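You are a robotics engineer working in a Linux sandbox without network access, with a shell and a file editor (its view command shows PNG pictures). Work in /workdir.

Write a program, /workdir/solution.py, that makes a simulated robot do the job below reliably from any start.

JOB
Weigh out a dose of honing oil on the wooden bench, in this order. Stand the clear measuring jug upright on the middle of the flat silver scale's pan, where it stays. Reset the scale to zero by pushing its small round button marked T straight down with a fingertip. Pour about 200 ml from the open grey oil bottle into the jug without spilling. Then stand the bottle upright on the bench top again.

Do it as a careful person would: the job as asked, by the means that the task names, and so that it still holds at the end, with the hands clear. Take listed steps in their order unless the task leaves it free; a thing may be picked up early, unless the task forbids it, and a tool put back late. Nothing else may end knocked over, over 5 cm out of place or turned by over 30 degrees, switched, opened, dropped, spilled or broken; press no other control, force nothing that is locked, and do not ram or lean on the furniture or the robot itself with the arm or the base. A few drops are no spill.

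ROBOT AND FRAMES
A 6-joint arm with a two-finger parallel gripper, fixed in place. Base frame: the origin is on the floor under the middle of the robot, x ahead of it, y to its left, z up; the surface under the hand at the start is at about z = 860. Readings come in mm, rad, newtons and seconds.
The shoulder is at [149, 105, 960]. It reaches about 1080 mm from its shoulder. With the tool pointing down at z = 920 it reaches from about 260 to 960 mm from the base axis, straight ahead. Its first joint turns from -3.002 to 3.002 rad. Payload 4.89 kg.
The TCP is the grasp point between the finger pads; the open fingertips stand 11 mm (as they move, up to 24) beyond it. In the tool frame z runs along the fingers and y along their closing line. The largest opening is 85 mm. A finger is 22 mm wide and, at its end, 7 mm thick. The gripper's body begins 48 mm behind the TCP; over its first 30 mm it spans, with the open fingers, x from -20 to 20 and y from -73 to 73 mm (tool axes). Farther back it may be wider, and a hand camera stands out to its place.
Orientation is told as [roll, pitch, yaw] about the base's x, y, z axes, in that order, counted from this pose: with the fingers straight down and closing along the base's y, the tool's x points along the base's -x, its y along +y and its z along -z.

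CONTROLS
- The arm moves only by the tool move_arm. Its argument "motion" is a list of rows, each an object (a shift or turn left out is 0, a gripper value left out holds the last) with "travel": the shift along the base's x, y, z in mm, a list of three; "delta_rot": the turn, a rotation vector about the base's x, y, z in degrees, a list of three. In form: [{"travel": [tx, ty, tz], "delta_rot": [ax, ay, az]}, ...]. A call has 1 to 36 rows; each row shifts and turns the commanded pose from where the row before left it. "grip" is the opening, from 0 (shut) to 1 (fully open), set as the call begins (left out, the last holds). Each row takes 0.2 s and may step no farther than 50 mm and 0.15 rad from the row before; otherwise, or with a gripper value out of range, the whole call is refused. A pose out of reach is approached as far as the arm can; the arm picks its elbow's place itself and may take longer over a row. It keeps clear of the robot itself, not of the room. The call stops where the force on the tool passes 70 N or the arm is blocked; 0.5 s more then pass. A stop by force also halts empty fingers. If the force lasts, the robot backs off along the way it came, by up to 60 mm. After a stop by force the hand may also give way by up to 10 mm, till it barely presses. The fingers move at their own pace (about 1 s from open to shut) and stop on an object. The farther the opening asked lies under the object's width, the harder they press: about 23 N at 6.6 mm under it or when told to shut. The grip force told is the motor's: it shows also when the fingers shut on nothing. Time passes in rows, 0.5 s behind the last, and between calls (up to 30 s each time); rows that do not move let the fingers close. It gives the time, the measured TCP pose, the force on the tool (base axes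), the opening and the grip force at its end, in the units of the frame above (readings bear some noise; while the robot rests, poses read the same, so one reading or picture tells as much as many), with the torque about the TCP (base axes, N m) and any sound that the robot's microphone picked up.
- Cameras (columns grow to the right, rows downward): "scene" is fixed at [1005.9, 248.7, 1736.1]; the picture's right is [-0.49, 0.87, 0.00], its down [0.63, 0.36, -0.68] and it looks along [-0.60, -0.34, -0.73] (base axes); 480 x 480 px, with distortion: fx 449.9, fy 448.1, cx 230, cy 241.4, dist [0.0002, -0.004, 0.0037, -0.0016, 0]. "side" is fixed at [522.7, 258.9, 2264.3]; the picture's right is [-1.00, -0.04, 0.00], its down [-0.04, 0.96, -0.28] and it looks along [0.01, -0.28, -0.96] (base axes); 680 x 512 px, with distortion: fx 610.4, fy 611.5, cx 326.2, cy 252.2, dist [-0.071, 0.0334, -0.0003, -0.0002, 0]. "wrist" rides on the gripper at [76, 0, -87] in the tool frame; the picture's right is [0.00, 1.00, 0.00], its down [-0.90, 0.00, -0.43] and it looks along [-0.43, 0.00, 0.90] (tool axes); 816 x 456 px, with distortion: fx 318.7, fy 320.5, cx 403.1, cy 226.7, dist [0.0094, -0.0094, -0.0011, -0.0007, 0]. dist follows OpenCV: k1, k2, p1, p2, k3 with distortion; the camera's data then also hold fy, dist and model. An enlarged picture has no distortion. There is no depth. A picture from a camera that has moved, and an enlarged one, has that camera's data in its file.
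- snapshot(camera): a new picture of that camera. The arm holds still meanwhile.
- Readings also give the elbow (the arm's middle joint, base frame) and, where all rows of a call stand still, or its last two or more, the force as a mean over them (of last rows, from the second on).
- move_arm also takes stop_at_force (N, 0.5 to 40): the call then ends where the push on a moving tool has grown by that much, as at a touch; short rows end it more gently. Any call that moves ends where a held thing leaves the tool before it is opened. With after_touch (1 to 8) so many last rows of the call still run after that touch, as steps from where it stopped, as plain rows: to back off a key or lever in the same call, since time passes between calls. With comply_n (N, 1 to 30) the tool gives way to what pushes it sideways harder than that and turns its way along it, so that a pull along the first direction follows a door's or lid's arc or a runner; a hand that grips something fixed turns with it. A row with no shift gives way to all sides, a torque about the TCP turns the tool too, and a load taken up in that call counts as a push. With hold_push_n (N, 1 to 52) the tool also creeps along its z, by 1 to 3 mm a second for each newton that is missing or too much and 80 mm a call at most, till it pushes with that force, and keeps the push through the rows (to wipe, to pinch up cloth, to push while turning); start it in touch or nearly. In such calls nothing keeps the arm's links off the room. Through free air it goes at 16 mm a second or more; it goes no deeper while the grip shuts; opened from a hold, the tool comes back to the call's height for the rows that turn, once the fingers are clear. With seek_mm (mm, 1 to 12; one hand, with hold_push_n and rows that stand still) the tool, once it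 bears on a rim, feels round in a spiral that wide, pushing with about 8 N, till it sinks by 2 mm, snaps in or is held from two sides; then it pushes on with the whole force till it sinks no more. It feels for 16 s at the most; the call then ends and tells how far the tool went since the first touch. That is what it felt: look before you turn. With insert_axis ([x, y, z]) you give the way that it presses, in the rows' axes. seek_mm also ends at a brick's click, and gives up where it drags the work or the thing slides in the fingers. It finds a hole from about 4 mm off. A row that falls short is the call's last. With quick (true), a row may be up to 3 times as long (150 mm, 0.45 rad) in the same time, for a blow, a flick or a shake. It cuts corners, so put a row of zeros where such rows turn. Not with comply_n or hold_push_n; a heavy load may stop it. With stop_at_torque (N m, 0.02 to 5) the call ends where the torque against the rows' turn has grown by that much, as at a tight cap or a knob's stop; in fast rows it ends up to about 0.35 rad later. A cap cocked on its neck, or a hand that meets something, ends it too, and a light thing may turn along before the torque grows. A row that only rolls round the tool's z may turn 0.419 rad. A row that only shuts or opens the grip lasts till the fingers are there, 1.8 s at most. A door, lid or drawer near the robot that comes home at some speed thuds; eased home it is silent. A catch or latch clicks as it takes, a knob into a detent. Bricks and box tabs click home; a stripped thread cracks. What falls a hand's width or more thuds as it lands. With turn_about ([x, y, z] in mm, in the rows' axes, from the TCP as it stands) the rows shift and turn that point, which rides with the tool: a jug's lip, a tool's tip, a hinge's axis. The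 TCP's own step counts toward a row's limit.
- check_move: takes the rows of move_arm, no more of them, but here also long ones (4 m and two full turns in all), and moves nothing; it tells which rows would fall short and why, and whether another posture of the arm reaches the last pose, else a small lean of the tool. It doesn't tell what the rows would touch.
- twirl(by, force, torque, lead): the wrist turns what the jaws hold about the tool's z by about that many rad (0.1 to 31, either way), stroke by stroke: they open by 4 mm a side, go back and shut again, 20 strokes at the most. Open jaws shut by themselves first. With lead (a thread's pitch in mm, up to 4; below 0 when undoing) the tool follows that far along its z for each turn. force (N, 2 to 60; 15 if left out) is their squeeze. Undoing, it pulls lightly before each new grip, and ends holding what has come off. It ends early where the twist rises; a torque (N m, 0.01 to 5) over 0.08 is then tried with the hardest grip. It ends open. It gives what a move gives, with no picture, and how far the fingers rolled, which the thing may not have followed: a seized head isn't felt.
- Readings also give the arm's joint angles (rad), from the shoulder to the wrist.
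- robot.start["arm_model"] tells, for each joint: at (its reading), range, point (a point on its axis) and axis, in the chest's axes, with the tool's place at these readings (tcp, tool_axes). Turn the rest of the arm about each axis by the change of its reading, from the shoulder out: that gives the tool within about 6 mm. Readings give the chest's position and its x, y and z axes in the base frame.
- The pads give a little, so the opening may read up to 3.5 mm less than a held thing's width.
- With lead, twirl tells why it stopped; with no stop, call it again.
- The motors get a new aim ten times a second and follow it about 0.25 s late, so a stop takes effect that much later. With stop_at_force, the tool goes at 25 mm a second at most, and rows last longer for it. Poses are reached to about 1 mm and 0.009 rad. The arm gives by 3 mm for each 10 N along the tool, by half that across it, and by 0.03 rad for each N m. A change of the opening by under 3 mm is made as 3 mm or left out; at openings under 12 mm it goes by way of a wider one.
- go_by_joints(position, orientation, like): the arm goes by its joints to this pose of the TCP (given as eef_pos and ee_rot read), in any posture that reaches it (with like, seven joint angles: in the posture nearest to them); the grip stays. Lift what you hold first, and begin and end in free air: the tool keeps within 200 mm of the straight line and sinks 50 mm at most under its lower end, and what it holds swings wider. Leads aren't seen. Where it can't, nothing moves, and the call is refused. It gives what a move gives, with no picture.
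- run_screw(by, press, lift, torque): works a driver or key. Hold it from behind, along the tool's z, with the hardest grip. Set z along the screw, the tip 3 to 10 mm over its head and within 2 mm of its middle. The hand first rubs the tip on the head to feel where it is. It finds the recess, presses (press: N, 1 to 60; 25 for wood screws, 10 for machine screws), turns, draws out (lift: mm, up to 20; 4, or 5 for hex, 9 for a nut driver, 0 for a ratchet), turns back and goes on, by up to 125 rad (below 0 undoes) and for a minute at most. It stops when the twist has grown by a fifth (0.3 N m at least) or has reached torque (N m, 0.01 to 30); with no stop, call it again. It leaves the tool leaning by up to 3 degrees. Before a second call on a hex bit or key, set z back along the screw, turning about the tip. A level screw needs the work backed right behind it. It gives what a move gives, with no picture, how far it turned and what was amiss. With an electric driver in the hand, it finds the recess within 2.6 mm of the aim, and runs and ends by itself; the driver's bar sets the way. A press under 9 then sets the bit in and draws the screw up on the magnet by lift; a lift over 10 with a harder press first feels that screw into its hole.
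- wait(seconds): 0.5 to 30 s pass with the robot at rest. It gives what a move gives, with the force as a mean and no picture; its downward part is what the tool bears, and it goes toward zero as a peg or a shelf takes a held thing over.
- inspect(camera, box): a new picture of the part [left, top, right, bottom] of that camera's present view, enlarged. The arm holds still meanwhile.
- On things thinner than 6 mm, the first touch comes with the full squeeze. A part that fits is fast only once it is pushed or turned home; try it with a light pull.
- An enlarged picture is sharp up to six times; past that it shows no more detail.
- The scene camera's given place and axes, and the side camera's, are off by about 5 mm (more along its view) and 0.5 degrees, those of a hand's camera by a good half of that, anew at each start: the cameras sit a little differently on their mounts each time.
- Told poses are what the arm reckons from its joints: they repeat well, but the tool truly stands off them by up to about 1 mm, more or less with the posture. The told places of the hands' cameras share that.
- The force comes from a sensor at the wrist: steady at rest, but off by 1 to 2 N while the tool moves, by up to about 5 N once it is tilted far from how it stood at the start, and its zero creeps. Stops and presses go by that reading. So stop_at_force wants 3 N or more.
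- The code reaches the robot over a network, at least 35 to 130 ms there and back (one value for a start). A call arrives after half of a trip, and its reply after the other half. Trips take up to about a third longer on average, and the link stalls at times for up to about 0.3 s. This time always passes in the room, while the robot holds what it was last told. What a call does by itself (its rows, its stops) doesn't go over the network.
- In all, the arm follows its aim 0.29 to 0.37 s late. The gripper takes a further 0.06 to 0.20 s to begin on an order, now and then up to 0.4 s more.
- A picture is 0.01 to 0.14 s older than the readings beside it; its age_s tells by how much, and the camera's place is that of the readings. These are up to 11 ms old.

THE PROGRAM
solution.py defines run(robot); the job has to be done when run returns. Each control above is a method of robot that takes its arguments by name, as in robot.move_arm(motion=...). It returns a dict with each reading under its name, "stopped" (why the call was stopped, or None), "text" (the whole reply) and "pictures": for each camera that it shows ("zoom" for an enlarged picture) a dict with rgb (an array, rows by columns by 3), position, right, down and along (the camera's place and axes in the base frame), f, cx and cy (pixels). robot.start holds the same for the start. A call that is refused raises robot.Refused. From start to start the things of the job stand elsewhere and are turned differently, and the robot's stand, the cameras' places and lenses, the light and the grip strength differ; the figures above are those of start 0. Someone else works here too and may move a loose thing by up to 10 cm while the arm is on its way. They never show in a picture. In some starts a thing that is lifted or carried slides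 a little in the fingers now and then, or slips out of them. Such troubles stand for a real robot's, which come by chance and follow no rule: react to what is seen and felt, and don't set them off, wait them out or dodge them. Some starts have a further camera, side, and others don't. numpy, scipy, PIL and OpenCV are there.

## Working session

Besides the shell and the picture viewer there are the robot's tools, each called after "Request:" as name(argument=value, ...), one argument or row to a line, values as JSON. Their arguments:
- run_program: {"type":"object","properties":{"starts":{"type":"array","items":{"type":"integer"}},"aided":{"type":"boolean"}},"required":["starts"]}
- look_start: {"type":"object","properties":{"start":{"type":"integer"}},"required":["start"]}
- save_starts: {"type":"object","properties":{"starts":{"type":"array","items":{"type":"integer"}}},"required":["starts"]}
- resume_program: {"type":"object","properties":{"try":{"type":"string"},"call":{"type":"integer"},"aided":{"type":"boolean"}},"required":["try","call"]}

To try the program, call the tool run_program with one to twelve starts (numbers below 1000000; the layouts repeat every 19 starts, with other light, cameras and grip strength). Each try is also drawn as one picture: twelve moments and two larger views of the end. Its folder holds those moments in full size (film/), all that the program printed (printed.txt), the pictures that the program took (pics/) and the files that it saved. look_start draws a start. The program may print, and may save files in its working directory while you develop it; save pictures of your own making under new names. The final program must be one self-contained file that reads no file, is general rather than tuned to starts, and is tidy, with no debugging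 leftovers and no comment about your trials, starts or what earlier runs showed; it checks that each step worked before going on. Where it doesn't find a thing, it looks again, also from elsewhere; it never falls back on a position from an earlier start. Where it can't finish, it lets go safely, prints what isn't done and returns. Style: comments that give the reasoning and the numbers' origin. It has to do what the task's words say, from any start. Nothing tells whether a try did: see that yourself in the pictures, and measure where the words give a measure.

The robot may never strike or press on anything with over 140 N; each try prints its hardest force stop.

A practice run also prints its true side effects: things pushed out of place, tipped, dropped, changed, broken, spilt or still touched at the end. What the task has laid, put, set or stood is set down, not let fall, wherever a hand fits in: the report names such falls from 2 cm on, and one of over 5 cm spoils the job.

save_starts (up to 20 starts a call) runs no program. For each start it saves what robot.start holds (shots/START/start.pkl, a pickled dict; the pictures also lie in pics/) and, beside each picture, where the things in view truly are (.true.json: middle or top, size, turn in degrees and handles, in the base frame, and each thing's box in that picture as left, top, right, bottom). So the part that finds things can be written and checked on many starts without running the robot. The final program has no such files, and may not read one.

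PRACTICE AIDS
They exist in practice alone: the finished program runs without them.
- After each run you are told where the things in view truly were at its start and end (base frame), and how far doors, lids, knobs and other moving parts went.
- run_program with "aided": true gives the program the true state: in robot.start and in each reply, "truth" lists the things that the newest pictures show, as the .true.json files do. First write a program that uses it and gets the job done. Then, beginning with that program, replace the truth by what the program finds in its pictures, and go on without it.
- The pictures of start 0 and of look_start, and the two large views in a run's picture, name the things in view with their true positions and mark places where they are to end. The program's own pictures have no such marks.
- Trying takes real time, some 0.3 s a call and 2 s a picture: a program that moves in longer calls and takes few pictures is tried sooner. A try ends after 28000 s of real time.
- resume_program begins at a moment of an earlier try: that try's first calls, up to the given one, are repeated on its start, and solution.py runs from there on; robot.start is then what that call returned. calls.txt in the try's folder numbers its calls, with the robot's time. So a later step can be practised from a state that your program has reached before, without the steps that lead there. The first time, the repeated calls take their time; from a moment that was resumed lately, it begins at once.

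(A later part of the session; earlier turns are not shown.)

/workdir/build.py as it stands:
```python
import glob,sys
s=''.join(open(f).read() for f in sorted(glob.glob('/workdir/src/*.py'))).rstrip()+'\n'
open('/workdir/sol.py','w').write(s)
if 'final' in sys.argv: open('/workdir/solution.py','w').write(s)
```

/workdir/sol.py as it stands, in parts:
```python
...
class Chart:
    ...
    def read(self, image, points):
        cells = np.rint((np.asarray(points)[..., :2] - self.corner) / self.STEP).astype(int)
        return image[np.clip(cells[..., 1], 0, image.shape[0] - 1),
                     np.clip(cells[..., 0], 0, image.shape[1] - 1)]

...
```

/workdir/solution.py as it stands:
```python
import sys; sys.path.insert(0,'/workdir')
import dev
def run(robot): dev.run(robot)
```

```bash
cd /workdir && cat src/f_sight.py src/g_job.py
```

```text
# ------------------------------------------------------------------------------------------------
# Finding things
# ------------------------------------------------------------------------------------------------
# Sweeps of the survey, as (x, z, yaw) of the hand and its places along y. The later ones, from
# elsewhere, are for what the first doesn't show.
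SWEEPS = [((480, 1300, 0), (-420, -130, 160)),
          ((570, 1240, 0), (280, 20, -240, -450)),
          ((430, 1260, -40), (-520, -260, 20, 280))]
# For a close look at each thing: the height to aim at, the camera's distance, the radius to
# enlarge, and the least evidence of a true fit (midway between true fits and the best false ones).
LOOKS = {'scale': (PAN, 420.0, 150.0, 0.26),
         'jug': (BENCH + JUG_HEIGHT, 280.0, 125.0, 0.17),
         'bottle': (BENCH + 170.0, 310.0, 110.0, 0.29)}


class Sight:
    """Finds the three things with the hand camera, and keeps a chart of the bare bench."""

    def __init__(self, robot, arm):
        self.robot, self.arm = robot, arm
        self.lens = robot.start['pictures']['wrist']
        self.mount = np.linalg.inv(arm.tool) @ camera_frame(self.lens)
        self.offset = np.zeros(3)        # the error of the camera's mount, in the tool's axes
        self.chart = Chart(250.0, 1050.0, -820.0, 600.0)
        self.free = np.zeros(self.chart.points.shape[:2], bool)
        self.wood = None
        self.views = []                  # those of the latest survey
        self.poses = {}

    def view(self, picture):
        return View(picture, self.arm.tool[:3, :3] @ self.offset)

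    def wide(self):
        view = self.view(self.robot.snapshot(camera='wrist')['pictures']['wrist'])
        if self.wood is not None:
            self.free |= is_wood(self.chart.flatten(view, BENCH), self.wood)
        return view

    def enlarged(self, target, radius):
        """An enlarged view of the level disc round the target."""
        corners = Camera(self.lens, self.arm.tool @ self.mount).pixel(target + circle(radius))
        size = np.array(self.lens['rgb'].shape[1::-1])
        low, high = np.clip(corners.min(0), 0, size - 40), np.clip(corners.max(0), 40, size)
        box = [int(pixel) for pixel in (*low, *high)]
        return self.view(self.robot.inspect(camera='wrist', box=box)['pictures']['zoom'])

    def survey(self, sweep):
        (x, z, yaw), places = SWEEPS[sweep]
        if abs(self.arm.tool[1, 3] - places[-1]) < abs(self.arm.tool[1, 3] - places[0]):
            places = places[::-1]
        self.views = []
        for y in places:
            self.arm.travel(frame(turn_z(yaw) @ DOWNWARD, [x, y, z]), grip=1.0)
            self.views.append(self.wide())
        if self.wood is None:
            self.wood = wood_colour(self.views)
            for view in self.views:
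                self.free |= is_wood(self.chart.flatten(view, BENCH), self.wood)

    def fit(self, name, view, guess):
        if name == 'scale':
            return fit_scale(view, guess)
        if name == 'bottle':
            return fit_bottle(view, guess)
        return fit_jug(view, guess, self.level(guess))

    def level(self, pose):
        """The height of what a thing at this place stands on."""
        scale = self.poses['scale']
        x, y, _ = (at(pose, 0) - at(scale, 0)) @ turn_z(scale[2])
        return PAN if PLATE_FRONT < x < PLATE_BACK and abs(y) < PLATE_SIDE else BENCH

    def search(self, name, views, chart):
        """(pose, evidence) of all that might be the thing in these views, the likeliest first."""
        finder = dict(scale=scale_candidates, jug=jug_candidates, bottle=bottle_candidates)[name]
        spots = finder(views, chart, self.wood)
        if name == 'jug':        # being clear, it shows the wood that it stands on
            spots = [spot for spot in spots if self.level(spot) == PAN
                     or self.chart.read(self.free, spot + circle(35.0)).mean() > 0.6]
        fits = [max((self.fit(name, view, spot) for view in views), key=lambda fit: fit[1])
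                for spot in spots]
        return sorted(fits, key=lambda fit: -fit[1])

    def look_at(self, name, guess, yaws=(0, -40, 40)):
        """Looks from above at the guess, and follows the thing if it stands a little way off.
        Gives its pose, or None if it isn't there."""
        height, distance, radius, enough = LOOKS[name]
        for _ in range(3):
            middle = at(guess, height) - (25 * toward(guess[2]) if name == 'scale' else 0)
            tool = next(viewpoints(middle, distance, yaws), None)
            if tool is None:
                return None
            self.arm.travel(tool, grip=1.0)
            wide = self.wide()
            pose, evidence = self.fit(name, self.enlarged(middle, radius), guess)
            if evidence > enough:
                return pose
            fits = self.search(name, [wide], Chart.around(guess, 260.0))
            if not fits or fits[0][1] < 0.7 * enough or apart(fits[0][0], guess) < 5:
                return None
            guess = fits[0][0]
        return None

    def locate(self, name):
        """The thing's present pose: where it was last seen, else where a survey suggests."""
        pose = self.look_at(name, self.poses[name]) if name in self.poses else None
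        for sweep in range(len(SWEEPS)):
            if pose is None:
                if sweep or name in self.poses or not self.views:
                    self.survey(sweep)
                guesses = self.search(name, self.views, self.chart)[:2]
                looks = (self.look_at(name, guess) for guess, _ in guesses)
                pose = next((found for found in looks if found is not None), None)
        if pose is None:
            raise Failed(f'the {name} is not to be seen standing on the bench')
        self.poses[name] = pose
        return pose

    def calibrate(self):
        """The camera sits some mm off its told place. Along the fingers, that shows in the size of
        the scale. Across them, the error turns with the hand, so it shows as the difference
        between two looks from opposite sides."""
        first, first_axes = self.locate('scale'), self.arm.tool[:3, :3]
        picture = self.enlarged(at(first, PAN), 160.0).picture
        fits = {depth: fit_scale(View(picture, depth * first_axes[:, 2]), first)
                for depth in np.arange(-18.0, 18.1, 1.5)}
        self.offset[2] = max(fits, key=lambda depth: fits[depth][1])
        first = self.poses['scale'] = fits[self.offset[2]][0]
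        second = self.look_at('scale', first, yaws=(-160, -130, -100))
        if second is not None and apart(first, second) < 20:
            lever = (self.arm.tool[:3, :3] - first_axes)[:2, :2]
            self.offset[:2] = np.linalg.solve(lever, (first - second)[:2])
            self.poses['scale'] = first + at(first_axes[:2, :2] @ self.offset[:2], 0)

    def still_there(self, name):
        """A last check from close by, since someone may have moved the thing meanwhile. So near,
        only a part of it is in view, and the evidence is weaker."""
        pose, view = self.poses[name], self.wide()
        found, evidence = self.fit(name, view, pose) if name == 'jug' else fit_mouth(view, pose)
        return evidence > (0.15 if name == 'jug' else 0.18) and apart(found, pose) < 14

    def display(self):
        """The grams shown, as read from where the hand is; None if they can't be read."""
        scale = self.poses['scale']
        return read_display(self.enlarged(placed(DISPLAY, scale, PAN), 50.0), scale)

    def weigh(self):
        """The grams shown, as read from above."""
        self.locate('scale')
        for yaws in ((), (40, 20), (-40, -20)):
            if not yaws or self.look_at('scale', self.poses['scale'], yaws) is not None:
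                grams = self.display()
                if grams is not None:
                    return grams
        raise Failed("the scale's display can't be read")


# ------------------------------------------------------------------------------------------------
# The job
# ------------------------------------------------------------------------------------------------
DOSE = 200 * 0.91              # g: by the jug's marks and the scale, the oil weighs 0.91 g a ml
DOSE_TOLERANCE = 12.0          # g
GRAMS_PER_DEGREE = 21.0        # what one more degree of tilt lets out in the end
MOST_SLIDE = 14.0              # in the fingers; up to here the lip stays well inside the jug's rim

# A way to hold a thing: its outline, the gaps that the fingers read with it, the opening to come
# and go with, how far back along the fingers the hand is clear of it, the change of force (N) that
# tells that it touches something, the least weight (N) that shows when it is lifted, and the bare
# bench that it needs round it to be left somewhere. The jug's 1.6 N are lost in the sensor's error.
Hold = collections.namedtuple('Hold', 'thing outline gaps opening stand_off touch weight room')
RIM_HOLD = Hold('jug', JUG_PRINT, (2.0, 9.0), 0.5, 67.0, 3.5, -np.inf, 4.0)
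NECK_HOLD = Hold('bottle', BOTTLE_PRINT, (28.0, 42.0), 1.0, 65.0, 6.5, 4.0, 4.0)
SIDE_HOLD = Hold('bottle', BOTTLE_PRINT, (50.0, 64.0), 1.0, 85.0, 6.5, 4.0, 22.0)
OTHER = {'jug': 'bottle', 'bottle': 'jug'}


class Job:
    def __init__(self, robot):
        self.robot = robot
        self.arm = Arm(robot)
        self.sight = Sight(robot, self.arm)
        self.poses = self.sight.poses
        self.grams = 0               # of oil in the jug
        self.idle_force = 0.0        # the upward force that the empty hand read at the last grasp
        self.sag = 0.0               # how much lower the held thing may hang than it was taken
        self.to_do = ['the jug on the pan', 'the reset of the scale', 'the dose of oil']

    # ---- What is in the way ----

    def skin(self, name):
        pose = self.poses[name]
        if name == 'bottle':
            return placed(BOTTLE_SKIN[::7], pose, BENCH)
        return placed(JUG_SKIN, pose, self.sight.level(pose))

    def ground(self, obstacle):
        return Ground(self.sight.chart, self.sight.free, self.poses['scale'], self.poses['bottle'],
                      self.skin(obstacle))

    # ---- Holding things. A way is a list of the tool's frames while the thing is carried. ----

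    def holds(self, hold):
        return hold.gaps[0] < self.arm.gap < hold.gaps[1]

    def take(self, hold, tool):
        """Comes to the grasp along the fingers, feeling its way, and shuts them. False if the
        thing isn't where it was seen."""
        arm, ready = self.arm, backed_off(tool, hold.stand_off)
        # From the side, the hand goes down next to the bottle: look before that, and low down.
        for z in (CRUISE, ready[2, 3] + 35) if hold is SIDE_HOLD else (ready[2, 3],):
            arm.travel(shifted(ready, (z - ready[2, 3]) * UP), grip=hold.opening)
            if not self.sight.still_there(hold.thing):
                return False
        if hold is SIDE_HOLD:
            arm.follow([ready])
        self.idle_force, self.sag = arm.upward_force, 0.0
        # From the side, the palm has to touch the bottle, or that would swing round the small pads.
        arm.follow([backed_off(tool, -3.0 if hold is SIDE_HOLD else 0.0)], 5.0, stop_at_force=5.0)
        if np.linalg.norm(arm.tool[:3, 3] - tool[:3, 3]) > 7:
            arm.follow([ready], step=15.0)
            return False
        arm.grip(0.0)
        return True

    def carry(self, hold, way):
        """Lifts the thing to the way's first frame and takes it to the last; True if it got there.
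        A thing that slips comes down on the bench while still between the fingers. Then its weight
        goes or its foot drags, and that change of force stops the hand before it is pulled over."""
        arm = self.arm
        first, *others = (shifted(tool, self.sag * UP) for tool in way)
        if (self.holds(hold) and arm.follow([first], step=8.0)
                and self.idle_force - arm.upward_force > hold.weight
                and arm.follow(others, swing=5.0, stop_at_force=hold.touch) and self.holds(hold)):
            return True
        self.sag += CARRY
        return False

    def way_to_rest(self, hold, grasp, way):
        """The part of the way from the hand to the nearest place where the thing can be left: on
        bare bench or well on the pan, with room for the hand to withdraw, or else at the start."""
        ground, obstacle = self.ground(OTHER[hold.thing]), self.skin(OTHER[hold.thing])
        here = nearest(way, self.arm.tool)
        for k in sorted(range(len(way)), key=lambda k: abs(k - here)):
            pose = pose_of(way[k] @ np.linalg.inv(grasp))
            fits = (ground.room(hold.outline, pose) > hold.room
                    or apart(pose, self.poses['scale']) < 30)
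            left = standing(pose, self.sight.level(pose)) @ grasp
            clear = backed_off(left, hold.stand_off)
            if k == 0 or fits and feasible([left, clear, overhead(clear)], obstacle):
                return way[here:k + 1] if k > here else way[k:here + 1][::-1]

    def set_down(self, hold, grasp, way):
        """Takes the thing along the way to where it can be left, lowers it till it stands, and
        lets go. If it has slipped out, the hand just withdraws."""
        arm = self.arm
        for _ in range(2):
            rest = self.way_to_rest(hold, grasp, way)
            if len(rest) == 1 or self.carry(hold, rest):
                break
        thing = arm.tool @ np.linalg.inv(grasp)
        self.poses[hold.thing] = pose_of(thing)
        # The force is watched all the way down, as the thing may hang lower than it was taken.
        height = thing[2, 3] - self.sight.level(pose_of(thing))
        if self.holds(hold) and height > 3:
            if arm.shift(-max(height - 7, 1.0) * UP, step=4.0, stop_at_force=hold.touch):
                arm.shift(-32 * UP, step=2.0, stop_at_force=hold.touch)
        arm.grip(hold.opening)
        arm.follow([backed_off(arm.tool, hold.stand_off)], step=15.0)

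    def move(self, hold, grasp, way):
        """One attempt to stand a thing at the end of the way."""
        pose = self.poses[hold.thing]
        if self.take(hold, standing(pose, self.sight.level(pose)) @ grasp):
            try:
                if self.carry(hold, way):
                    way = way[-1:]
            finally:
                self.set_down(hold, grasp, way)

    # ---- The jug ----

    def plan_jug(self):
        """The grasp and the way to the middle of the pan. There the handle points to a far
        corner, so that neither it nor the spout is in the way of the button or of the bottle."""
        jug, scale = self.poses['jug'], self.poses['scale']
        ground, bottle = self.ground('bottle'), self.skin('bottle')
        foot = standing(jug, self.sight.level(jug))
        options = []
        for handle, dislike in ((-45, 0), (-60, 20), (-30, 20), (75, 300)):
            swing = wrap(scale[2] + handle - jug[2])
            for total in (swing, swing - 360 * np.sign(swing)):
                routes = ground.routes(JUG_PRINT, jug, at(scale, jug[2] + total), CARRY)
                options += [(cost + dislike, route) for cost, route in routes]
        for _, route in sorted(options, key=lambda option: option[0]):
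            end = standing(pose_of(route[-1]), PAN)
            # A quarter turn from the handle, the wall is clear of both handle and spout.
            for around, yaw in itertools.product((-90, 90, -70, 70, -110, 110), (90, -90)):
                grasp = rim_grasp(around, -yaw * np.sign(around))
                way = [pose @ grasp for pose in (foot, *route, end)]
                if feasible([overhead(way[0]), *way, overhead(way[-1])], bottle, 20.0, 0.05):
                    return grasp, way[1:-1]
        raise Failed('there is no way to carry the jug to the scale')

    def place_jug(self):
        for _ in range(8):
            jug = self.sight.locate('jug')
            if self.sight.level(jug) == PAN and apart(jug, self.sight.locate('scale')) < 10:
                return
            self.move(RIM_HOLD, *self.plan_jug())
        raise Failed('the jug does not stand on the middle of the pan')

    # ---- The scale ----

    def press_button(self):
        arm, scale = self.arm, self.poses['scale']
        top = placed(BUTTON, scale, PAN) + SHUT_TIPS * UP
        obstacles = np.vstack([self.skin('jug'), self.skin('bottle')])
        # The hand's narrow side faces the jug, which is only 60 mm from the button.
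        facing = bearing(at(scale, 0) - top)
        for offset, yaw in itertools.product((1, 5), (0, -20, 20, -40, 40)):
            touch = frame(turn_z(facing + yaw) @ DOWNWARD, top - offset * toward(facing))
            if feasible([overhead(touch), touch], obstacles, margin=6.0):
                break
        else:
            raise Failed('the hand has no room to press the button')
        arm.travel(shifted(touch, 150 * UP), grip=0.0)
        arm.follow([shifted(touch, 45 * UP)], step=20.0)
        if arm.follow([shifted(touch, 6 * UP)], step=5.0, stop_at_force=6.0):
            # The button clicks at about 2 N and bottoms at 4 N.
            rows = [dict(travel=[0, 0, -1.0])] * 14 + [dict(travel=[0, 0, 6.0])] * 2
            arm.reading = self.robot.move_arm(motion=rows, stop_at_force=4.0, after_touch=2)
        arm.shift(160 * UP, step=25.0)

    def tare(self):
        for _ in range(4):
            self.press_button()
            if self.sight.weigh() <= 1:
                return
            self.place_jug()
        raise Failed('the scale does not go to zero')

    # ---- The bottle ----

    def plan_pour(self, bottle, ground, spare=0.0):
        """For the bottle standing at that pose: the tool at the grasp, the way to the jug, and the
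        pour. None if the arm can't do that. `spare` asks for room for errors."""
        obstacle = self.skin('jug')
        limits = dict(margin=15.0 + 10 * spare, slack=0.08 * spare)
        start = standing(bottle, BENCH) @ SIDE_GRASP
        ready = backed_off(start, SIDE_HOLD.stand_off)
        if not feasible([start, ready, overhead(ready)], obstacle, **limits):
            return None
        for direction in POUR_DIRECTIONS:
            pour = Pour(self.poses['jug'], self.poses['scale'][2] + direction)
            if not feasible([pour.tool(tilt) for tilt in pour.tilts], obstacle):
                continue
            for heading in (55, 65, 45, 80):
                goal = pour.foot(bottle[2] + wrap(heading - bottle[2]))
                for _, route in ground.routes(BOTTLE_PRINT, bottle, goal, CARRY):
                    way = [pose @ SIDE_GRASP for pose in route]
                    if feasible([start, *way, *pour.rise(way[-1])], obstacle, **limits):
                        return start, way, pour
        return None

    def plan_turn(self, ground):
        """The grasp on the neck and the way to a free place and a heading from which the bottle
        can be poured."""
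        bottle, obstacle = self.poses['bottle'], self.skin('jug')
        foot = Pour(self.poses['jug'], self.poses['scale'][2] + POUR_DIRECTIONS[0]).foot(60.0)
        shifts = itertools.product(range(-240, 241, 20), range(-300, 301, 20),
                                   (50, 65, 80, 95, 115, 135))
        places = np.array(list(shifts)) + at(bottle, 0)
        places = places[ground.room(BOTTLE_PRINT, places) > 22]
        # What counts is the whole way that it is carried: there, then to the jug and back.
        costs = (1.5 * np.linalg.norm((places - bottle)[:, :2], axis=1)
                 + np.linalg.norm(places - foot, axis=1))
        for place in places[np.argsort(costs)][:600]:
            if self.plan_pour(place, ground, spare=1.0) is None:
                continue
            goal = at(place, bottle[2] + wrap(place[2] - bottle[2], 180.0))
            routes = ground.routes(BOTTLE_PRINT, bottle, goal, CARRY - 6)
            for (_, route), grasp in itertools.product(routes, NECK_GRASPS):
                poses = standing(bottle, BENCH), *route, standing(goal, BENCH)
                way = [pose @ grasp for pose in poses]
                if feasible([overhead(way[0]), *way, overhead(way[-1])], obstacle, slack=0.05):
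                    return grasp, way[1:-1]
        raise Failed('there is no place from which the bottle could be poured')

    def tip(self, way):
        return self.holds(SIDE_HOLD) and self.arm.follow(way, step=20.0, swing=5.0)

    def dose(self, pour, seated):
        """Tips the bottle by the display till the dose is in. It leaves off early if the display
        can't be read, the bottle moves in the fingers or nothing more comes."""
        arm = self.arm
        tilt, flow, misses = FIRST_TILT, 0.0, 0
        before, then = self.grams, arm.reading['time_s'] - 1.0
        while misses < 3 and seated():
            grams, now = self.sight.display(), arm.reading['time_s']
            # The weight can only grow, and no faster than the neck lets the oil out.
            if grams is not None and -3 <= grams - self.grams <= 70 * (now - then):
                flow = (grams - self.grams) / (now - then)
                self.grams, then, misses = grams, now, 0
                # The stream's push on the scale is just what still arrives after tipping back.
                left = DOSE - grams
                # The next reading is a second away: stop now if that would be farther off.
                if left < 0.5 * flow + 0.5 or (tilt == LAST_TILT and flow < 1):
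                    return
                if grams < before + 2:
                    # Nothing runs yet. Its start shows two steps late, so go by what is missing.
                    step = np.clip(left / 60, 0.6, 2.0)
                else:
                    # Make up for what ran out, and steer toward a flow that dwindles near the end.
                    wanted = np.clip(left / 3, 4.0, 16.0)
                    step = (0.8 * flow + 1.5 * (wanted - flow)) / GRAMS_PER_DEGREE
            elif tilt < CLEAR_TILT:
                step = 2.0
            else:
                step, misses = -1.5, misses + 1
            tilt = float(np.clip(tilt + step, FIRST_TILT, LAST_TILT))
            if not self.tip([pour.tool(tilt)]):
                return

    def pour_once(self, start, way, pour):
        """One attempt to take the bottle to the jug, pour what is missing, and stand it again."""
        if not self.take(SIDE_HOLD, start):
            return
        tipping = []
        try:
            usual = fit_held(self.sight.wide())

            def seated():
                if np.linalg.norm(fit_held(self.sight.wide(), usual) - usual) > MOST_SLIDE:
                    self.sag = CARRY
                return self.sag == 0

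            if self.carry(SIDE_HOLD, way) and seated():
                tipping = pour.rise(way[-1])
                if self.tip(tipping):
                    self.dose(pour, seated)
        finally:
            if tipping:
                tipping += [pour.tool(tilt) for tilt in pour.tilts[1:]]
                back = tipping[:max(nearest(tipping, self.arm.tool), 1)][::-1]
                self.tip([shifted(tool, self.sag * UP) for tool in back])
            self.set_down(SIDE_HOLD, SIDE_GRASP, way)

    def pour_oil(self):
        bottle = self.sight.locate('bottle')
        for _ in range(10):
            ground = self.ground('jug')
            plans = (self.plan_pour(bottle + flip * UP, ground) for flip in (0, 180))
            plan = next((plan for plan in plans if plan is not None), None)
            if plan is None:
                self.move(NECK_HOLD, *self.plan_turn(ground))
            else:
                self.pour_once(*plan)
            bottle = self.sight.locate('bottle')         # this also shows that it stands upright
            if plan is not None:
                self.grams = self.sight.weigh()
                if self.grams > DOSE + DOSE_TOLERANCE:
                    raise Failed(f'the jug holds {self.grams} g of oil instead of {DOSE:.0f} g')
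                if self.grams > DOSE - DOSE_TOLERANCE:
                    return
                self.place_jug()
                bottle = self.sight.locate('bottle')
        raise Failed(f'the jug holds only {self.grams} g of oil')

    def run(self):
        self.sight.calibrate()
        self.sight.locate('bottle')
        for step in (self.place_jug, self.tare, self.pour_oil):
            step()
            del self.to_do[0]


def run(robot):
    job = Job(robot)
    try:
        job.run()
        print(f'Done: the jug holds {job.grams} g of oil, and the bottle stands on the bench.')
    except (Failed, robot.Refused) as reason:
        print(f"Not done: {', '.join(job.to_do)}. The reason: {reason}.")
        # What was held has been set down by now; what remains is to take the hand clear.
        with contextlib.suppress(Failed, robot.Refused):
            job.arm.follow([overhead(job.arm.tool)], step=20.0)
```

```bash
cd /workdir && cat dev.py inc.sh replay.py
```

```text
"""dev wrapper: logs every call, and the truth when aided"""
import sys,time,pickle,traceback; sys.path.insert(0,'/workdir')
import numpy as np, sol
np.set_printoptions(precision=2,suppress=True,linewidth=200)
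class Log:
    def __init__(s,r): s.r=r; s.start=r.start; s.Refused=r.Refused; s.T={}; s.n=0; s.data=[]; s.real={}; s.reads=[]; s.note(r.start); s.last=r.start; s.f=open('log.txt','w')
    def note(s,r):
        t=r.get('truth')
        if t:
            if isinstance(t,dict): t=t.get('things',t)
            s.T.update({x['name']:x for x in t})
    def __getattr__(s,name):
        def f(**k):
            t0=time.time(); r=getattr(s.r,name)(**k); s.real.setdefault(name,[]).append(time.time()-t0); s.n+=1; s.note(r)
            who='<'.join(x.name for x in traceback.extract_stack()[-2::-1] if x.filename.endswith('sol.py') and x.name not in('run','<genexpr>','<lambda>'))[:60]
            if 'eef_pos' in r:
                s.last=r; ex=''; s.reads.append((who,{a:b for a,b in r.items() if a not in('pictures','text','truth')},dict(s.T)))
                R=sol.Rotation.from_euler('xyz',r['ee_rot']).as_matrix()@sol.DOWNWARD
                for nm in('measuring jug','honing oil bottle'):
                    t=s.T.get(nm)
                    if t and np.linalg.norm(np.array(t['centre'])-r['eef_pos'])<135: ex+=f" {nm[-3:]} {((np.array(t['centre'])-r['eef_pos'])@R).round()} tilt {t.get('tilt')} foot {t.get('foot_top_z',[0])[0]}"
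                print(s.n,who,len(k.get('motion',[])),'t',r['time_s'],r['eef_pos'],'F',r.get('mean force',r['wrist_force']),'M',r['moment'],'gap',r['finger_gap'],r['finger_force'],r.get('heard',''),(r['stopped'] or '')[:70],[kk for kk in r if 'reach' in kk] or '',ex,file=s.f,flush=True)
            else:
                print(s.n,who,name,file=s.f,flush=True)
                for p in r['pictures'].values(): s.data.append((who,p,dict(s.T),{a:s.last[a] for a in('eef_pos','ee_rot','time_s')}))
            return r
        return f
def run(robot,cls=None,save=True):
    if 'scene' not in robot.start.get('pictures',{}) or 'eef_pos' not in robot.start:
        st=dict(robot.wait(seconds=0.5)); st['pictures']={}
        for c in('wrist','scene','side'):
            try: r=robot.snapshot(camera=c); st['pictures'].update(r['pictures']); st['truth']=r.get('truth')
            except Exception as e: pass
        robot.start=st
    L=Log(robot); job=(cls or sol.Job)(L); t=time.time()
    fit=job.sight.look_at
    def look_at(name,guess,**k):
        p=fit(name,guess,**k); T=L.T.get(dict(jug='measuring jug',bottle='honing oil bottle',scale='parts scale pan')[name]); e=''
        if T and p is not None:
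            c=np.array(T.get('centre') or T['top']); y=T['yaw']
            if name=='jug': c=c-16*sol.toward(y)
            e=((p-c)[:2],round(sol.wrap(p[2]-y-(90 if name=='scale' else 0),180 if name=='bottle' else 360),1))
        print('   look',name,guess,'->',p,'err',e,file=L.f,flush=True); return p
    job.sight.look_at=look_at
    f0=job.sight.fit
    def fit2(name,view,guess):
        r=f0(name,view,guess)
        if 'dist' not in view.picture: print('   fit',name,r[0],round(r[1],2),file=L.f)
        return r
    job.sight.fit=fit2
    def logged(mod,name,fmt):
        f=getattr(mod,name)
        def g(*a,**k):
            r=f(*a,**k); print('     ',name,fmt(a,r),file=L.f,flush=True); return r
        setattr(mod,name,g)
    logged(sol,'fit_held',lambda a,r:r-(a[1] if len(a)>1 else 0))
    logged(sol,'read_display',lambda a,r:(r,'tilt',round(float(np.degrees(np.arccos(np.clip(job.arm.tool[2,:3]@sol.SIDE_GRASP[2,:3],-1,1)))),1)))
    w=job.sight.wide
    def still(name):
        v=w(); job.sight.wide=lambda:v; p=job.poses[name]
        r=f0(name,v,p) if name=='jug' else sol.fit_mouth(v,p); ok=sol.Sight.still_there(job.sight,name); job.sight.wide=w
        print('   still',name,r[0]-p,round(r[1],2),ok,file=L.f); return ok
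    job.sight.still_there=still
    try: job.run(); print('DONE',job.grams)
    except sol.Failed as e: print('FAILED',e); traceback.print_exc(limit=-3)
    finally:
        print('robot time',L.last['time_s'],'calls',L.n,'real',round(time.time()-t),'cpu',round(time.process_time()),'offset',job.sight.offset)
        print({k:(len(v),round(sum(v))) for k,v in L.real.items()})
        pickle.dump(L.reads,open('reads.pkl','wb'))
        if save: pickle.dump(L.data,open('pics.pkl','wb'))
#!/bin/bash
# incidents of a run
for d in "$@"; do echo "== $d"
grep -E "left the tool|thud|False|None err|follow<carry.*stopped|follow<take.*stopped|read_display \(None" $d/log.txt | sed -e 's/M \[[^]]*\]//; s/the force on the tool changed by as much as was ask.\?//' | cut -c1-210 | uniq -c | cut -c5-
grep -E "grip<set_down" -B1 $d/log.txt | grep -oE "(jug|tle) \[.*" | paste - - 
echo "held:" $(grep fit_held $d/log.txt | python -c "
import sys,numpy as np
v=[np.array(l.split('[')[1].split(']')[0].split(),float) for l in sys.stdin]
print(v[0],'max',max(np.linalg.norm(x) for x in v[1:]).round(1),len(v))" 2>/dev/null) "reads:" $(grep read_display $d/log.txt | grep -oE "\([0-9None]+" | tr -d '(' | uniq | tr '\n' ' ')
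done
"""replays a logged run's replies into the present program, as far as the calls agree"""
import pickle,numpy as np,sol
class Stop(Exception): pass
class Fake:
    Refused=Stop
    def __init__(s,run,upto=999):
        k=run.split('start')[1]; s.start=pickle.load(open(f'shots/{int(k)%19}/start.pkl','rb'))
        s.R=[r[1] for r in pickle.load(open(f'runs/{run}/reads.pkl','rb'))]; s.P=[p[1] for p in pickle.load(open(f'runs/{run}/pics.pkl','rb'))]; s.n=0; s.upto=upto
    def tick(s):
        s.n+=1
        if s.n>s.upto: raise Stop
    def move_arm(s,**k): s.tick(); return s.R.pop(0)
    def snapshot(s,**k): s.tick(); return {'pictures':{'wrist':s.P.pop(0)}}
    def inspect(s,**k): s.tick(); return {'pictures':{'zoom':s.P.pop(0)}}
def job_at(run,upto):
    j=sol.Job(Fake(run,upto))
    try: j.run()
    except Stop: pass
    return j
```

```bash
cd /workdir && cp solution.py dev_wrapper.py && python build.py final && python -c "import ast;ast.parse(open('solution.py').read())" && wc solution.py && python -m pyflakes solution.py 2>&1 | head
```

```text
 1325  8228 66411 solution.py
python3.13: No module named pyflakes
```

Request:
run_program(
  starts=[101,102,103,104,105,106],
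)

```text
start 101: the program ran to its end; ended at 189 s after 155 calls; force stops 0; side effects: none; picture: runs/021_start101/film.png
truly, at the start (base frame, mm): measuring jug middle [473.0, -374.0, 932.0], turned -13.0 degrees; parts scale pan top [718.0, -143.0, 878.0], turned -90.0 degrees; parts scale tare button middle [614.0, -198.0, 879.0], slid to -0.0 (shut 0.0, open 2.0); honing oil bottle middle [491.0, -127.0, 971.0], turned 137.0 degrees; checking bench top top [790.0, -80.0, 860.0], turned 90.0 degrees
truly, at the end (base frame, mm): measuring jug middle [731.0, -148.0, 950.0], turned -22.0 degrees; parts scale pan top [718.0, -143.0, 878.0], turned -90.0 degrees; parts scale tare button middle [614.0, -198.0, 879.0], slid to -0.0 (shut 0.0, open 2.0); honing oil bottle middle [522.0, -83.0, 971.0], turned 57.0 degrees; checking bench top top [790.0, -80.0, 860.0], turned 90.0 degrees; gauge plunger middle [953.0, -80.0, 1056.0], slid to -0.0 (shut 0.0, open 28.0); parts scale middle [700.0, -143.0, 869.0], turned -90.0 degrees; honed gear blank middle [741.0, 92.0, 884.0], turned 110.0 degrees; honed gear blank middle [839.0, 92.0, 884.0], turned -20.0 degrees; green peg tray middle [790.0, -415.0, 893.0], turned -90.0 degrees
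truly, parts that move: parts scale tare button slides from 0 (shut) to 2 (open) mm: -0 at the start, -0 to -0 on the way, -0 at the end; gauge plunger slides from 0 (shut) to 28 (open) mm: -0 at the start, -0 to -0 on the way, -0 at the end; top bench drawer slides from 0 (shut) to 420 (open) mm: 0 at the start, 0 to 0 on the way, 0 at the end; demagnetiser switch turns from 0 (shut) to 90 (open) degrees: 0 at the start, 0 to 0 on the way, 0 at the end
Done: the jug holds 183 g of oil, and the bottle stands on the bench.

start 102: the program ran to its end; ended at 181 s after 151 calls; force stops 0; side effects: none; picture: runs/021_start102/film.png
truly, at the start (base frame, mm): measuring jug middle [449.0, -417.0, 932.0], turned 80.0 degrees; parts scale pan top [791.0, -130.0, 878.0], turned -90.0 degrees; parts scale tare button middle [687.0, -185.0, 879.0], slid to -0.0 (shut 0.0, open 2.0); honing oil bottle middle [678.0, 87.0, 971.0], turned -109.0 degrees; checking bench top top [790.0, -130.0, 860.0], turned 90.0 degrees
truly, at the end (base frame, mm): measuring jug middle [801.0, -140.0, 950.0], turned -46.0 degrees; parts scale pan top [791.0, -130.0, 878.0], turned -90.0 degrees; parts scale tare button middle [687.0, -185.0, 879.0], slid to -0.0 (shut 0.0, open 2.0); honing oil bottle middle [600.0, -61.0, 971.0], turned -125.0 degrees; checking bench top top [790.0, -130.0, 860.0], turned 90.0 degrees; gauge plunger middle [953.0, -130.0, 1056.0], slid to -0.0 (shut 0.0, open 28.0); parts scale middle [773.0, -130.0, 869.0], turned -90.0 degrees; honed gear blank middle [814.0, 105.0, 884.0], turned 110.0 degrees; honed gear blank middle [912.0, 105.0, 884.0], turned -20.0 degrees
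truly, parts that move: parts scale tare button slides from 0 (shut) to 2 (open) mm: -0 at the start, -0 to -0 on the way, -0 at the end; gauge plunger slides from 0 (shut) to 28 (open) mm: -0 at the start, -0 to -0 on the way, -0 at the end; top bench drawer slides from 0 (shut) to 420 (open) mm: 0 at the start, 0 to 0 on the way, 0 at the end; demagnetiser switch turns from 0 (shut) to 90 (open) degrees: 0 at the start, 0 to 0 on the way, 0 at the end
Done: the jug holds 181 g of oil, and the bottle stands on the bench.

start 103: the program ran to its end; ended at 192 s after 158 calls; force stops 0; side effects: none; picture: runs/021_start103/film.png
truly, at the start (base frame, mm): measuring jug middle [574.0, -373.0, 932.0], turned -82.0 degrees; parts scale pan top [718.0, -174.0, 878.0], turned -90.0 degrees; parts scale tare button middle [614.0, -229.0, 879.0], slid to -0.0 (shut 0.0, open 2.0); honing oil bottle middle [551.0, 98.0, 971.0], turned 29.0 degrees; checking bench top top [790.0, -130.0, 860.0], turned 90.0 degrees
truly, at the end (base frame, mm): measuring jug middle [729.0, -184.0, 950.0], turned -43.0 degrees; parts scale pan top [718.0, -174.0, 878.0], turned -90.0 degrees; parts scale tare button middle [614.0, -229.0, 879.0], slid to -0.0 (shut 0.0, open 2.0); honing oil bottle middle [528.0, -108.0, 971.0], turned 55.0 degrees; checking bench top top [790.0, -130.0, 860.0], turned 90.0 degrees; gauge plunger middle [953.0, -130.0, 1056.0], slid to -0.0 (shut 0.0, open 28.0); parts scale middle [700.0, -174.0, 869.0], turned -90.0 degrees; honed gear blank middle [741.0, 61.0, 884.0], turned 110.0 degrees; honed gear blank middle [839.0, 61.0, 884.0], turned -20.0 degrees; green peg tray middle [790.0, -465.0, 893.0], turned -90.0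 degrees
truly, parts that move: parts scale tare button slides from 0 (shut) to 2 (open) mm: -0 at the start, -0 to -0 on the way, -0 at the end; gauge plunger slides from 0 (shut) to 28 (open) mm: -0 at the start, -0 to -0 on the way, -0 at the end; top bench drawer slides from 0 (shut) to 420 (open) mm: 0 at the start, 0 to 0 on the way, 0 at the end; demagnetiser switch turns from 0 (shut) to 90 (open) degrees: 0 at the start, 0 to 0 on the way, 0 at the end
Done: the jug holds 181 g of oil, and the bottle stands on the bench.

start 104: the program ran to its end; ended at 189 s after 160 calls; force stops 0; side effects: none; picture: runs/021_start104/film.png
truly, at the start (base frame, mm): measuring jug middle [537.0, -431.0, 932.0], turned -2.0 degrees; parts scale pan top [661.0, -130.0, 878.0], turned -90.0 degrees; parts scale tare button middle [557.0, -185.0, 879.0], slid to -0.0 (shut 0.0, open 2.0); honing oil bottle middle [441.0, 70.0, 971.0], turned 15.0 degrees; checking bench top top [790.0, -130.0, 860.0], turned 90.0 degrees
truly, at the end (base frame, mm): measuring jug middle [671.0, -140.0, 950.0], turned -44.0 degrees; parts scale pan top [661.0, -130.0, 878.0], turned -90.0 degrees; parts scale tare button middle [557.0, -185.0, 879.0], slid to -0.0 (shut 0.0, open 2.0); honing oil bottle middle [461.0, -73.0, 971.0], turned 55.0 degrees; checking bench top top [790.0, -130.0, 860.0], turned 90.0 degrees; gauge plunger middle [953.0, -130.0, 1056.0], slid to -0.0 (shut 0.0, open 28.0); parts scale middle [643.0, -130.0, 869.0], turned -90.0 degrees; honed gear blank middle [684.0, 105.0, 884.0], turned 110.0 degrees; honed gear blank middle [782.0, 105.0, 884.0], turned -20.0 degrees
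truly, parts that move: parts scale tare button slides from 0 (shut) to 2 (open) mm: -0 at the start, -0 to -0 on the way, -0 at the end; gauge plunger slides from 0 (shut) to 28 (open) mm: -0 at the start, -0 to -0 on the way, -0 at the end; top bench drawer slides from 0 (shut) to 420 (open) mm: 0 at the start, 0 to 0 on the way, 0 at the end
Done: the jug holds 180 g of oil, and the bottle stands on the bench.

start 105: the program ran to its end; ended at 207 s after 151 calls; force stops 0; side effects: none; picture: runs/021_start105/film.png
truly, at the start (base frame, mm): measuring jug middle [473.0, -414.0, 932.0], turned 65.0 degrees; parts scale pan top [659.0, -130.0, 878.0], turned -90.0 degrees; parts scale tare button middle [555.0, -185.0, 879.0], slid to -0.0 (shut 0.0, open 2.0); honing oil bottle middle [446.0, 173.0, 971.0], turned -128.0 degrees; checking bench top top [790.0, -130.0, 860.0], turned 90.0 degrees
truly, at the end (base frame, mm): measuring jug middle [671.0, -137.0, 950.0], turned -30.0 degrees; parts scale pan top [659.0, -130.0, 878.0], turned -90.0 degrees; parts scale tare button middle [555.0, -185.0, 879.0], slid to -0.0 (shut 0.0, open 2.0); honing oil bottle middle [444.0, 173.0, 971.0], turned -99.0 degrees; checking bench top top [790.0, -130.0, 860.0], turned 90.0 degrees; gauge plunger middle [953.0, -130.0, 1056.0], slid to -0.0 (shut 0.0, open 28.0); parts scale middle [641.0, -130.0, 869.0], turned -90.0 degrees; honed gear blank middle [682.0, 105.0, 884.0], turned 110.0 degrees; honed gear blank middle [780.0, 105.0, 884.0], turned -20.0 degrees
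truly, parts that move: parts scale tare button slides from 0 (shut) to 2 (open) mm: -0 at the start, -0 to -0 on the way, -0 at the end; gauge plunger slides from 0 (shut) to 28 (open) mm: -0 at the start, -0 to -0 on the way, -0 at the end; top bench drawer slides from 0 (shut) to 420 (open) mm: 0 at the start, 0 to 0 on the way, 0 at the end
Done: the jug holds 180 g of oil, and the bottle stands on the bench.

start 106: the program ran to its end; ended at 198 s after 152 calls; force stops 0; side effects: none; picture: runs/021_start106/film.png
truly, at the start (base frame, mm): measuring jug middle [489.0, -581.0, 932.0], turned -169.0 degrees; parts scale pan top [645.0, -180.0, 878.0], turned -90.0 degrees; parts scale tare button middle [541.0, -235.0, 879.0], slid to -0.0 (shut 0.0, open 2.0); honing oil bottle middle [528.0, 79.0, 971.0], turned -88.0 degrees; checking bench top top [790.0, -180.0, 860.0], turned 90.0 degrees
truly, at the end (base frame, mm): measuring jug middle [654.0, -191.0, 950.0], turned -46.0 degrees; parts scale pan top [645.0, -180.0, 878.0], turned -90.0 degrees; parts scale tare button middle [541.0, -235.0, 879.0], slid to -0.0 (shut 0.0, open 2.0); honing oil bottle middle [463.0, -80.0, 971.0], turned -122.0 degrees; checking bench top top [790.0, -180.0, 860.0], turned 90.0 degrees; parts scale middle [627.0, -180.0, 869.0], turned -90.0 degrees; gauge plunger middle [953.0, -180.0, 1056.0], slid to -0.0 (shut 0.0, open 28.0); honed gear blank middle [668.0, 55.0, 884.0], turned 110.0 degrees; honed gear blank middle [766.0, 55.0, 884.0], turned -20.0 degrees
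truly, parts that move: parts scale tare button slides from 0 (shut) to 2 (open) mm: -0 at the start, -0 to -0 on the way, -0 at the end; gauge plunger slides from 0 (shut) to 28 (open) mm: -0 at the start, -0 to -0 on the way, -0 at the end; top bench drawer slides from 0 (shut) to 420 (open) mm: 0 at the start, 0 to 0 on the way, 0 at the end
Done: the jug holds 178 g of oil, and the bottle stands on the bench.
```

View /workdir/runs/021_start101/film.png

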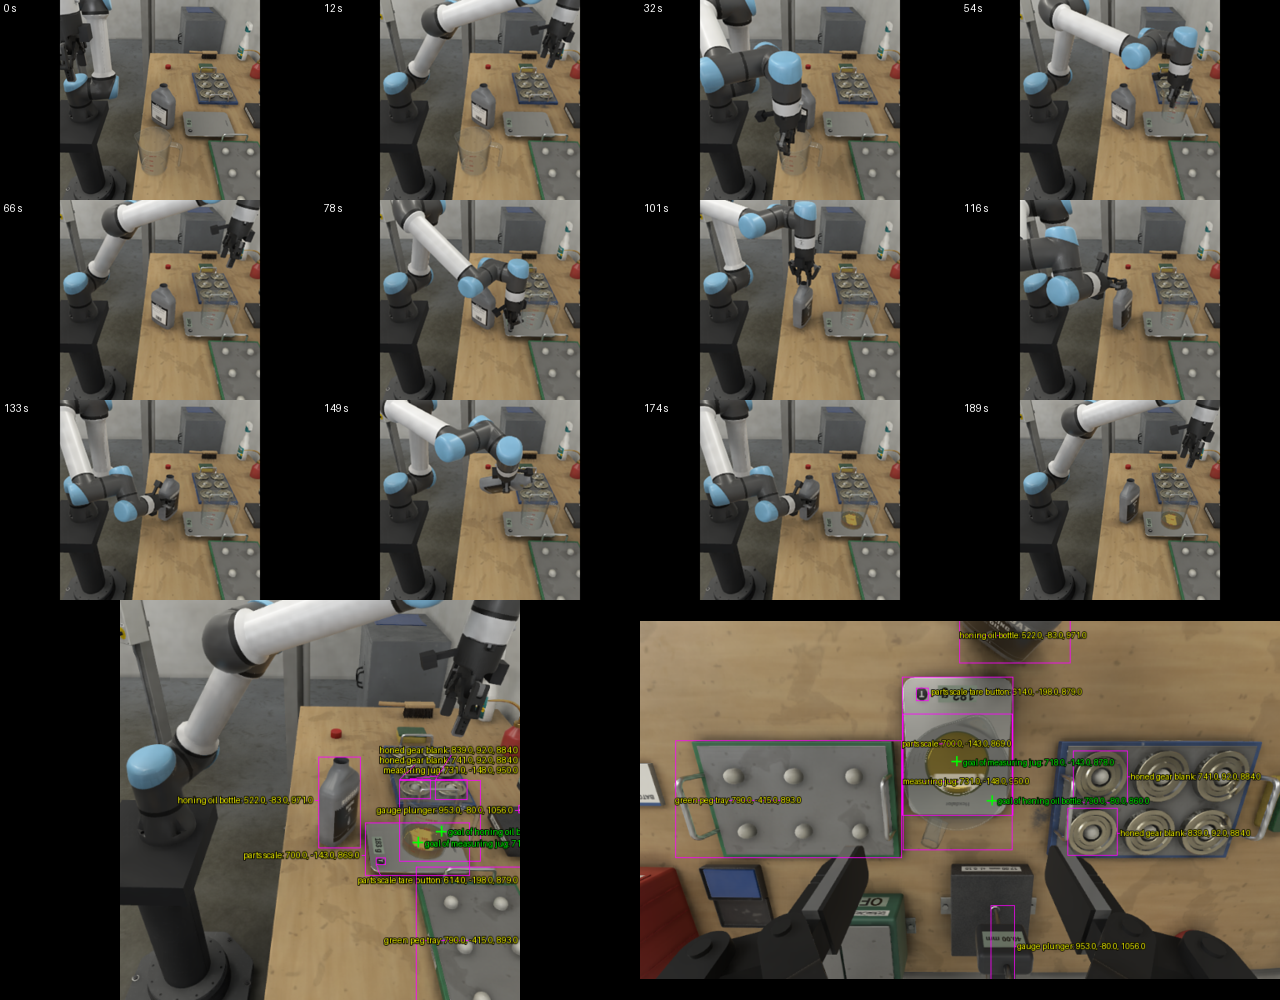

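```bash
cd /workdir; ls runs/021_start101 runs/021_start101/pics | head -100; sed -n 1,70p runs/021_start101/calls.txt | cut -c1-220; grep -h click runs/020_*/log.txt | cut -c1-200
```

```text
runs/021_start101:
calls.txt
film
film.png
pics
printed.txt
solution.py

runs/021_start101/pics:
000_scene.json
000_scene.png
000_side.json
000_side.png
000_wrist.json
000_wrist.png
002_wrist.json
002_wrist.png
005_wrist.json
005_wrist.png
007_wrist.json
007_wrist.png
010_wrist.json
010_wrist.png
011_zoom.json
011_zoom.png
012_zoom.json
012_zoom.png
015_wrist.json
015_wrist.png
016_zoom.json
016_zoom.png
019_wrist.json
019_wrist.png
020_zoom.json
020_zoom.png
022_wrist.json
022_wrist.png
023_zoom.json
023_zoom.png
026_wrist.json
026_wrist.png
039_wrist.json
039_wrist.png
040_zoom.json
040_zoom.png
043_wrist.json
043_wrist.png
044_zoom.json
044_zoom.png
053_wrist.json
053_wrist.png
054_zoom.json
054_zoom.png
055_zoom.json
055_zoom.png
058_wrist.json
058_wrist.png
059_zoom.json
059_zoom.png
061_wrist.json
061_wrist.png
074_wrist.json
074_wrist.png
075_zoom.json
075_zoom.png
078_wrist.json
078_wrist.png
080_wrist.json
080_wrist.png
085_wrist.json
085_wrist.png
089_wrist.json
089_wrist.png
091_wrist.json
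091_wrist.png
092_zoom.json
092_zoom.png
094_wrist.json
094_wrist.png
095_zoom.json
095_zoom.png
098_wrist.json
098_wrist.png
099_zoom.json
099_zoom.png
101_wrist.json
101_wrist.png
102_zoom.json
102_zoom.png
104_wrist.json
104_wrist.png
105_zoom.json
105_zoom.png
107_wrist.json
107_wrist.png
108_zoom.json
108_zoom.png
110_wrist.json
110_wrist.png
111_zoom.json
1 2.5 s move_arm
2 2.6 s snapshot
3 5.1 s move_arm
4 5.2 s snapshot
5 7.8 s move_arm
6 7.9 s snapshot
7 12.2 s move_arm
8 12.3 s snapshot
9 12.4 s inspect
10 12.5 s inspect
11 18.6 s move_arm
12 18.7 s snapshot
13 18.9 s inspect
14 25.5 s move_arm
15 25.6 s snapshot
16 25.7 s inspect
17 28.5 s move_arm
18 28.6 s snapshot
19 28.8 s inspect
20 31.8 s move_arm
21 31.8 s snapshot
22 35.4 s move_arm
23 37.4 s move_arm
24 38.9 s move_arm
25 54.4 s move_arm
26 56.9 s move_arm
27 58.5 s move_arm
28 60.2 s move_arm
29 62.0 s move_arm
30 63.7 s move_arm
31 63.8 s snapshot
32 63.9 s inspect
33 66.3 s move_arm
34 66.4 s snapshot
35 66.5 s inspect
36 69.9 s move_arm
37 71.8 s move_arm
38 74.2 s move_arm
39 78.5 s move_arm
40 80.7 s move_arm
41 82.8 s move_arm
42 82.9 s snapshot
43 83.1 s inspect
44 83.2 s inspect
45 85.4 s move_arm
46 85.5 s snapshot
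47 85.6 s inspect
48 88.1 s move_arm
49 88.2 s snapshot
50 91.6 s move_arm
51 94.0 s move_arm
52 95.9 s move_arm
53 101.5 s move_arm
54 102.8 s move_arm
55 104.1 s move_arm
56 105.9 s move_arm
57 107.6 s move_arm
58 111.7 s move_arm
59 111.8 s snapshot
60 112.0 s inspect
61 116.4 s move_arm
62 116.5 s snapshot
63 118.3 s move_arm
64 118.3 s snapshot
65 119.3 s move_arm
66 123.8 s move_arm
67 126.0 s move_arm
68 126.1 s snapshot
69 127.6 s move_arm
70 133.1 s move_arm
40 press_button<tare 16 t 81.5 [614.0, -259.9, 913.4] F [0.5, 0.0, -0.7] M [0.03, 0.05, -0.01] gap 0.0 18.7 click    jug [-121.  -15.  -37.] tilt 0 foot 878.0
40 press_button<tare 16 t 80.8 [662.7, -295.0, 914.0] F [0.5, 0.5, -0.5] M [-0.06, 0.06, -0.02] gap 0.0 17.2 click    jug [-128.  -14.  -36.] tilt 0 foot 878.0
47 press_button<tare 16 t 95.7 [686.3, -235.2, 913.6] F [0.0, -0.3, -0.6] M [0.04, 0.02, 0.0] gap 0.0 18.8 click    jug [-122.  -15.  -37.] tilt 0 foot 878.0
48 press_button<tare 16 t 94.0 [710.1, -185.4, 914.3] F [0.0, 0.1, -0.2] M [-0.01, 0.01, -0.01] gap 0.0 28.1 click    jug [-122.  -12.  -36.] tilt 0 foot 878.0
40 press_button<tare 16 t 86.4 [637.1, -135.4, 914.9] F [-0.2, 0.4, -0.7] M [-0.07, -0.03, -0.01] gap 0.0 33.5 click    jug [-126.  -14.  -35.] tilt 0 foot 878.0
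48 press_button<tare 16 t 88.5 [611.9, -188.0, 914.2] F [0.6, 0.9, -0.7] M [-0.13, 0.07, 0.01] gap 0.0 22.1 click    jug [-123.  -15.  -36.] tilt 0 foot 878.0
39 press_button<tare 16 t 74.5 [602.0, -183.6, 914.0] F [-0.6, -0.7, -0.1] M [0.09, -0.04, 0.0] gap 0.0 17.4 click    jug [-122.  -16.  -36.] tilt 0 foot 878.0
40 press_button<tare 16 t 81.9 [612.1, -232.8, 914.4] F [-0.1, 0.4, -0.2] M [-0.05, -0.01, -0.02] gap 0.0 28.7 click    jug [-122.  -14.  -36.] tilt 0 foot 878.0
```

```bash
cd /workdir && ls runs | tr '\n' ' '; cat t27.py | head -40; ./inc.sh runs/020_start14 runs/020_start16 | cut -c1-260
```

```text
002_start0 003_start0 004_start0 005_start0 006_start0 007_start18 008_start0 008_start1 008_start2 008_start3 008_start4 008_start5 009_start0 010_start0 011_start10 011_start11 011_start13 011_start14 011_start7 011_start8 011_start9 012_start0 013_start0 014_start0 015_start0 016_start0 017_start0 018_start1 018_start2 018_start3 018_start4 019_start10 019_start11 019_start12 019_start5 019_start6 019_start7 019_start8 019_start9 020_start0 020_start12 020_start13 020_start14 020_start15 020_start16 020_start17 020_start18 021_start101 021_start102 021_start103 021_start104 021_start105 021_start106 from sol import *
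for (x,z,yaw),ys in SWEEPS:
    print([(y,feasible([frame(turn_z(yaw)@DOWNWARD,[x,y,z])]),None if posture(frame(turn_z(yaw)@DOWNWARD,[x,y,z])) is None else posture(frame(turn_z(yaw)@DOWNWARD,[x,y,z]))[0].round(2)) for y in ys])
print(np.round(SIDE_GRASP[:3,3]))
== runs/020_start14
  1    still jug [-18.  -12.5   3. ] 0.05 False
jug [-14.  53.  46.] tilt 1 foot 877.0	jug [-14.  53.  47.] tilt 0 foot 878.0
tle [ -0.  -0. 122.] tilt 0 foot 860.0	tle [ -1.   1. 123.] tilt 0 foot 860.0
tle [  0.   0. 111.] tilt 0 foot 860.0	tle [  1.   0. 112.] tilt 0 foot 860.0
tle [ -1.  -0. 111.] tilt 0 foot 860.0	tle [ -0.   1. 112.] tilt 0 foot 860.0
tle [16. -0. 12.] tilt 0 foot 860.0	tle [15. -0. 13.] tilt 0 foot 860.0
held: [ 0. 2. -2.] max 2.0 24 reads: 0 4 19 36 52 69 87 101 117 135 154 169 180
== runs/020_start16
  1    still jug [-3.   4.5 29. ] 0.05 False
  1 75 follow<take<pour_once<pour_oil 18 t 136.9 [486.2, -62.0, 961.3] F [3.0, 2.4, -1.3]  gap 85.1 0.0  stopped in row 18:   tle [15. -0. 14.] tilt 0 foot 860.0
  1 105 follow<take<pour_once<pour_oil 18 t 178.6 [507.8, -93.0, 962.0] F [2.2, 1.7, -0.2]  gap 85.1 0.0  stopped in row 18:   tle [15. -0. 14.] tilt 0 foot 860.0
jug [-14.  54.  43.] tilt 0 foot 878.0	jug [-15.  54.  43.] tilt 0 foot 878.0
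tle [  0.  -1. 111.] tilt 0 foot 860.0	tle [  0.  -4. 112.] tilt 0 foot 860.0
tle [ 1. -1. 19.] tilt 0 foot 860.0	tle [ 0. -1. 20.] tilt 0 foot 860.0
tle [16. -1. 14.] tilt 0 foot 860.0	tle [15. -0. 14.] tilt 0 foot 860.0
held: [-3.5 2. -2. ] max 14.9 26 reads: 0 3 17 31 46 66 80 100 118 133 152 168 180
```

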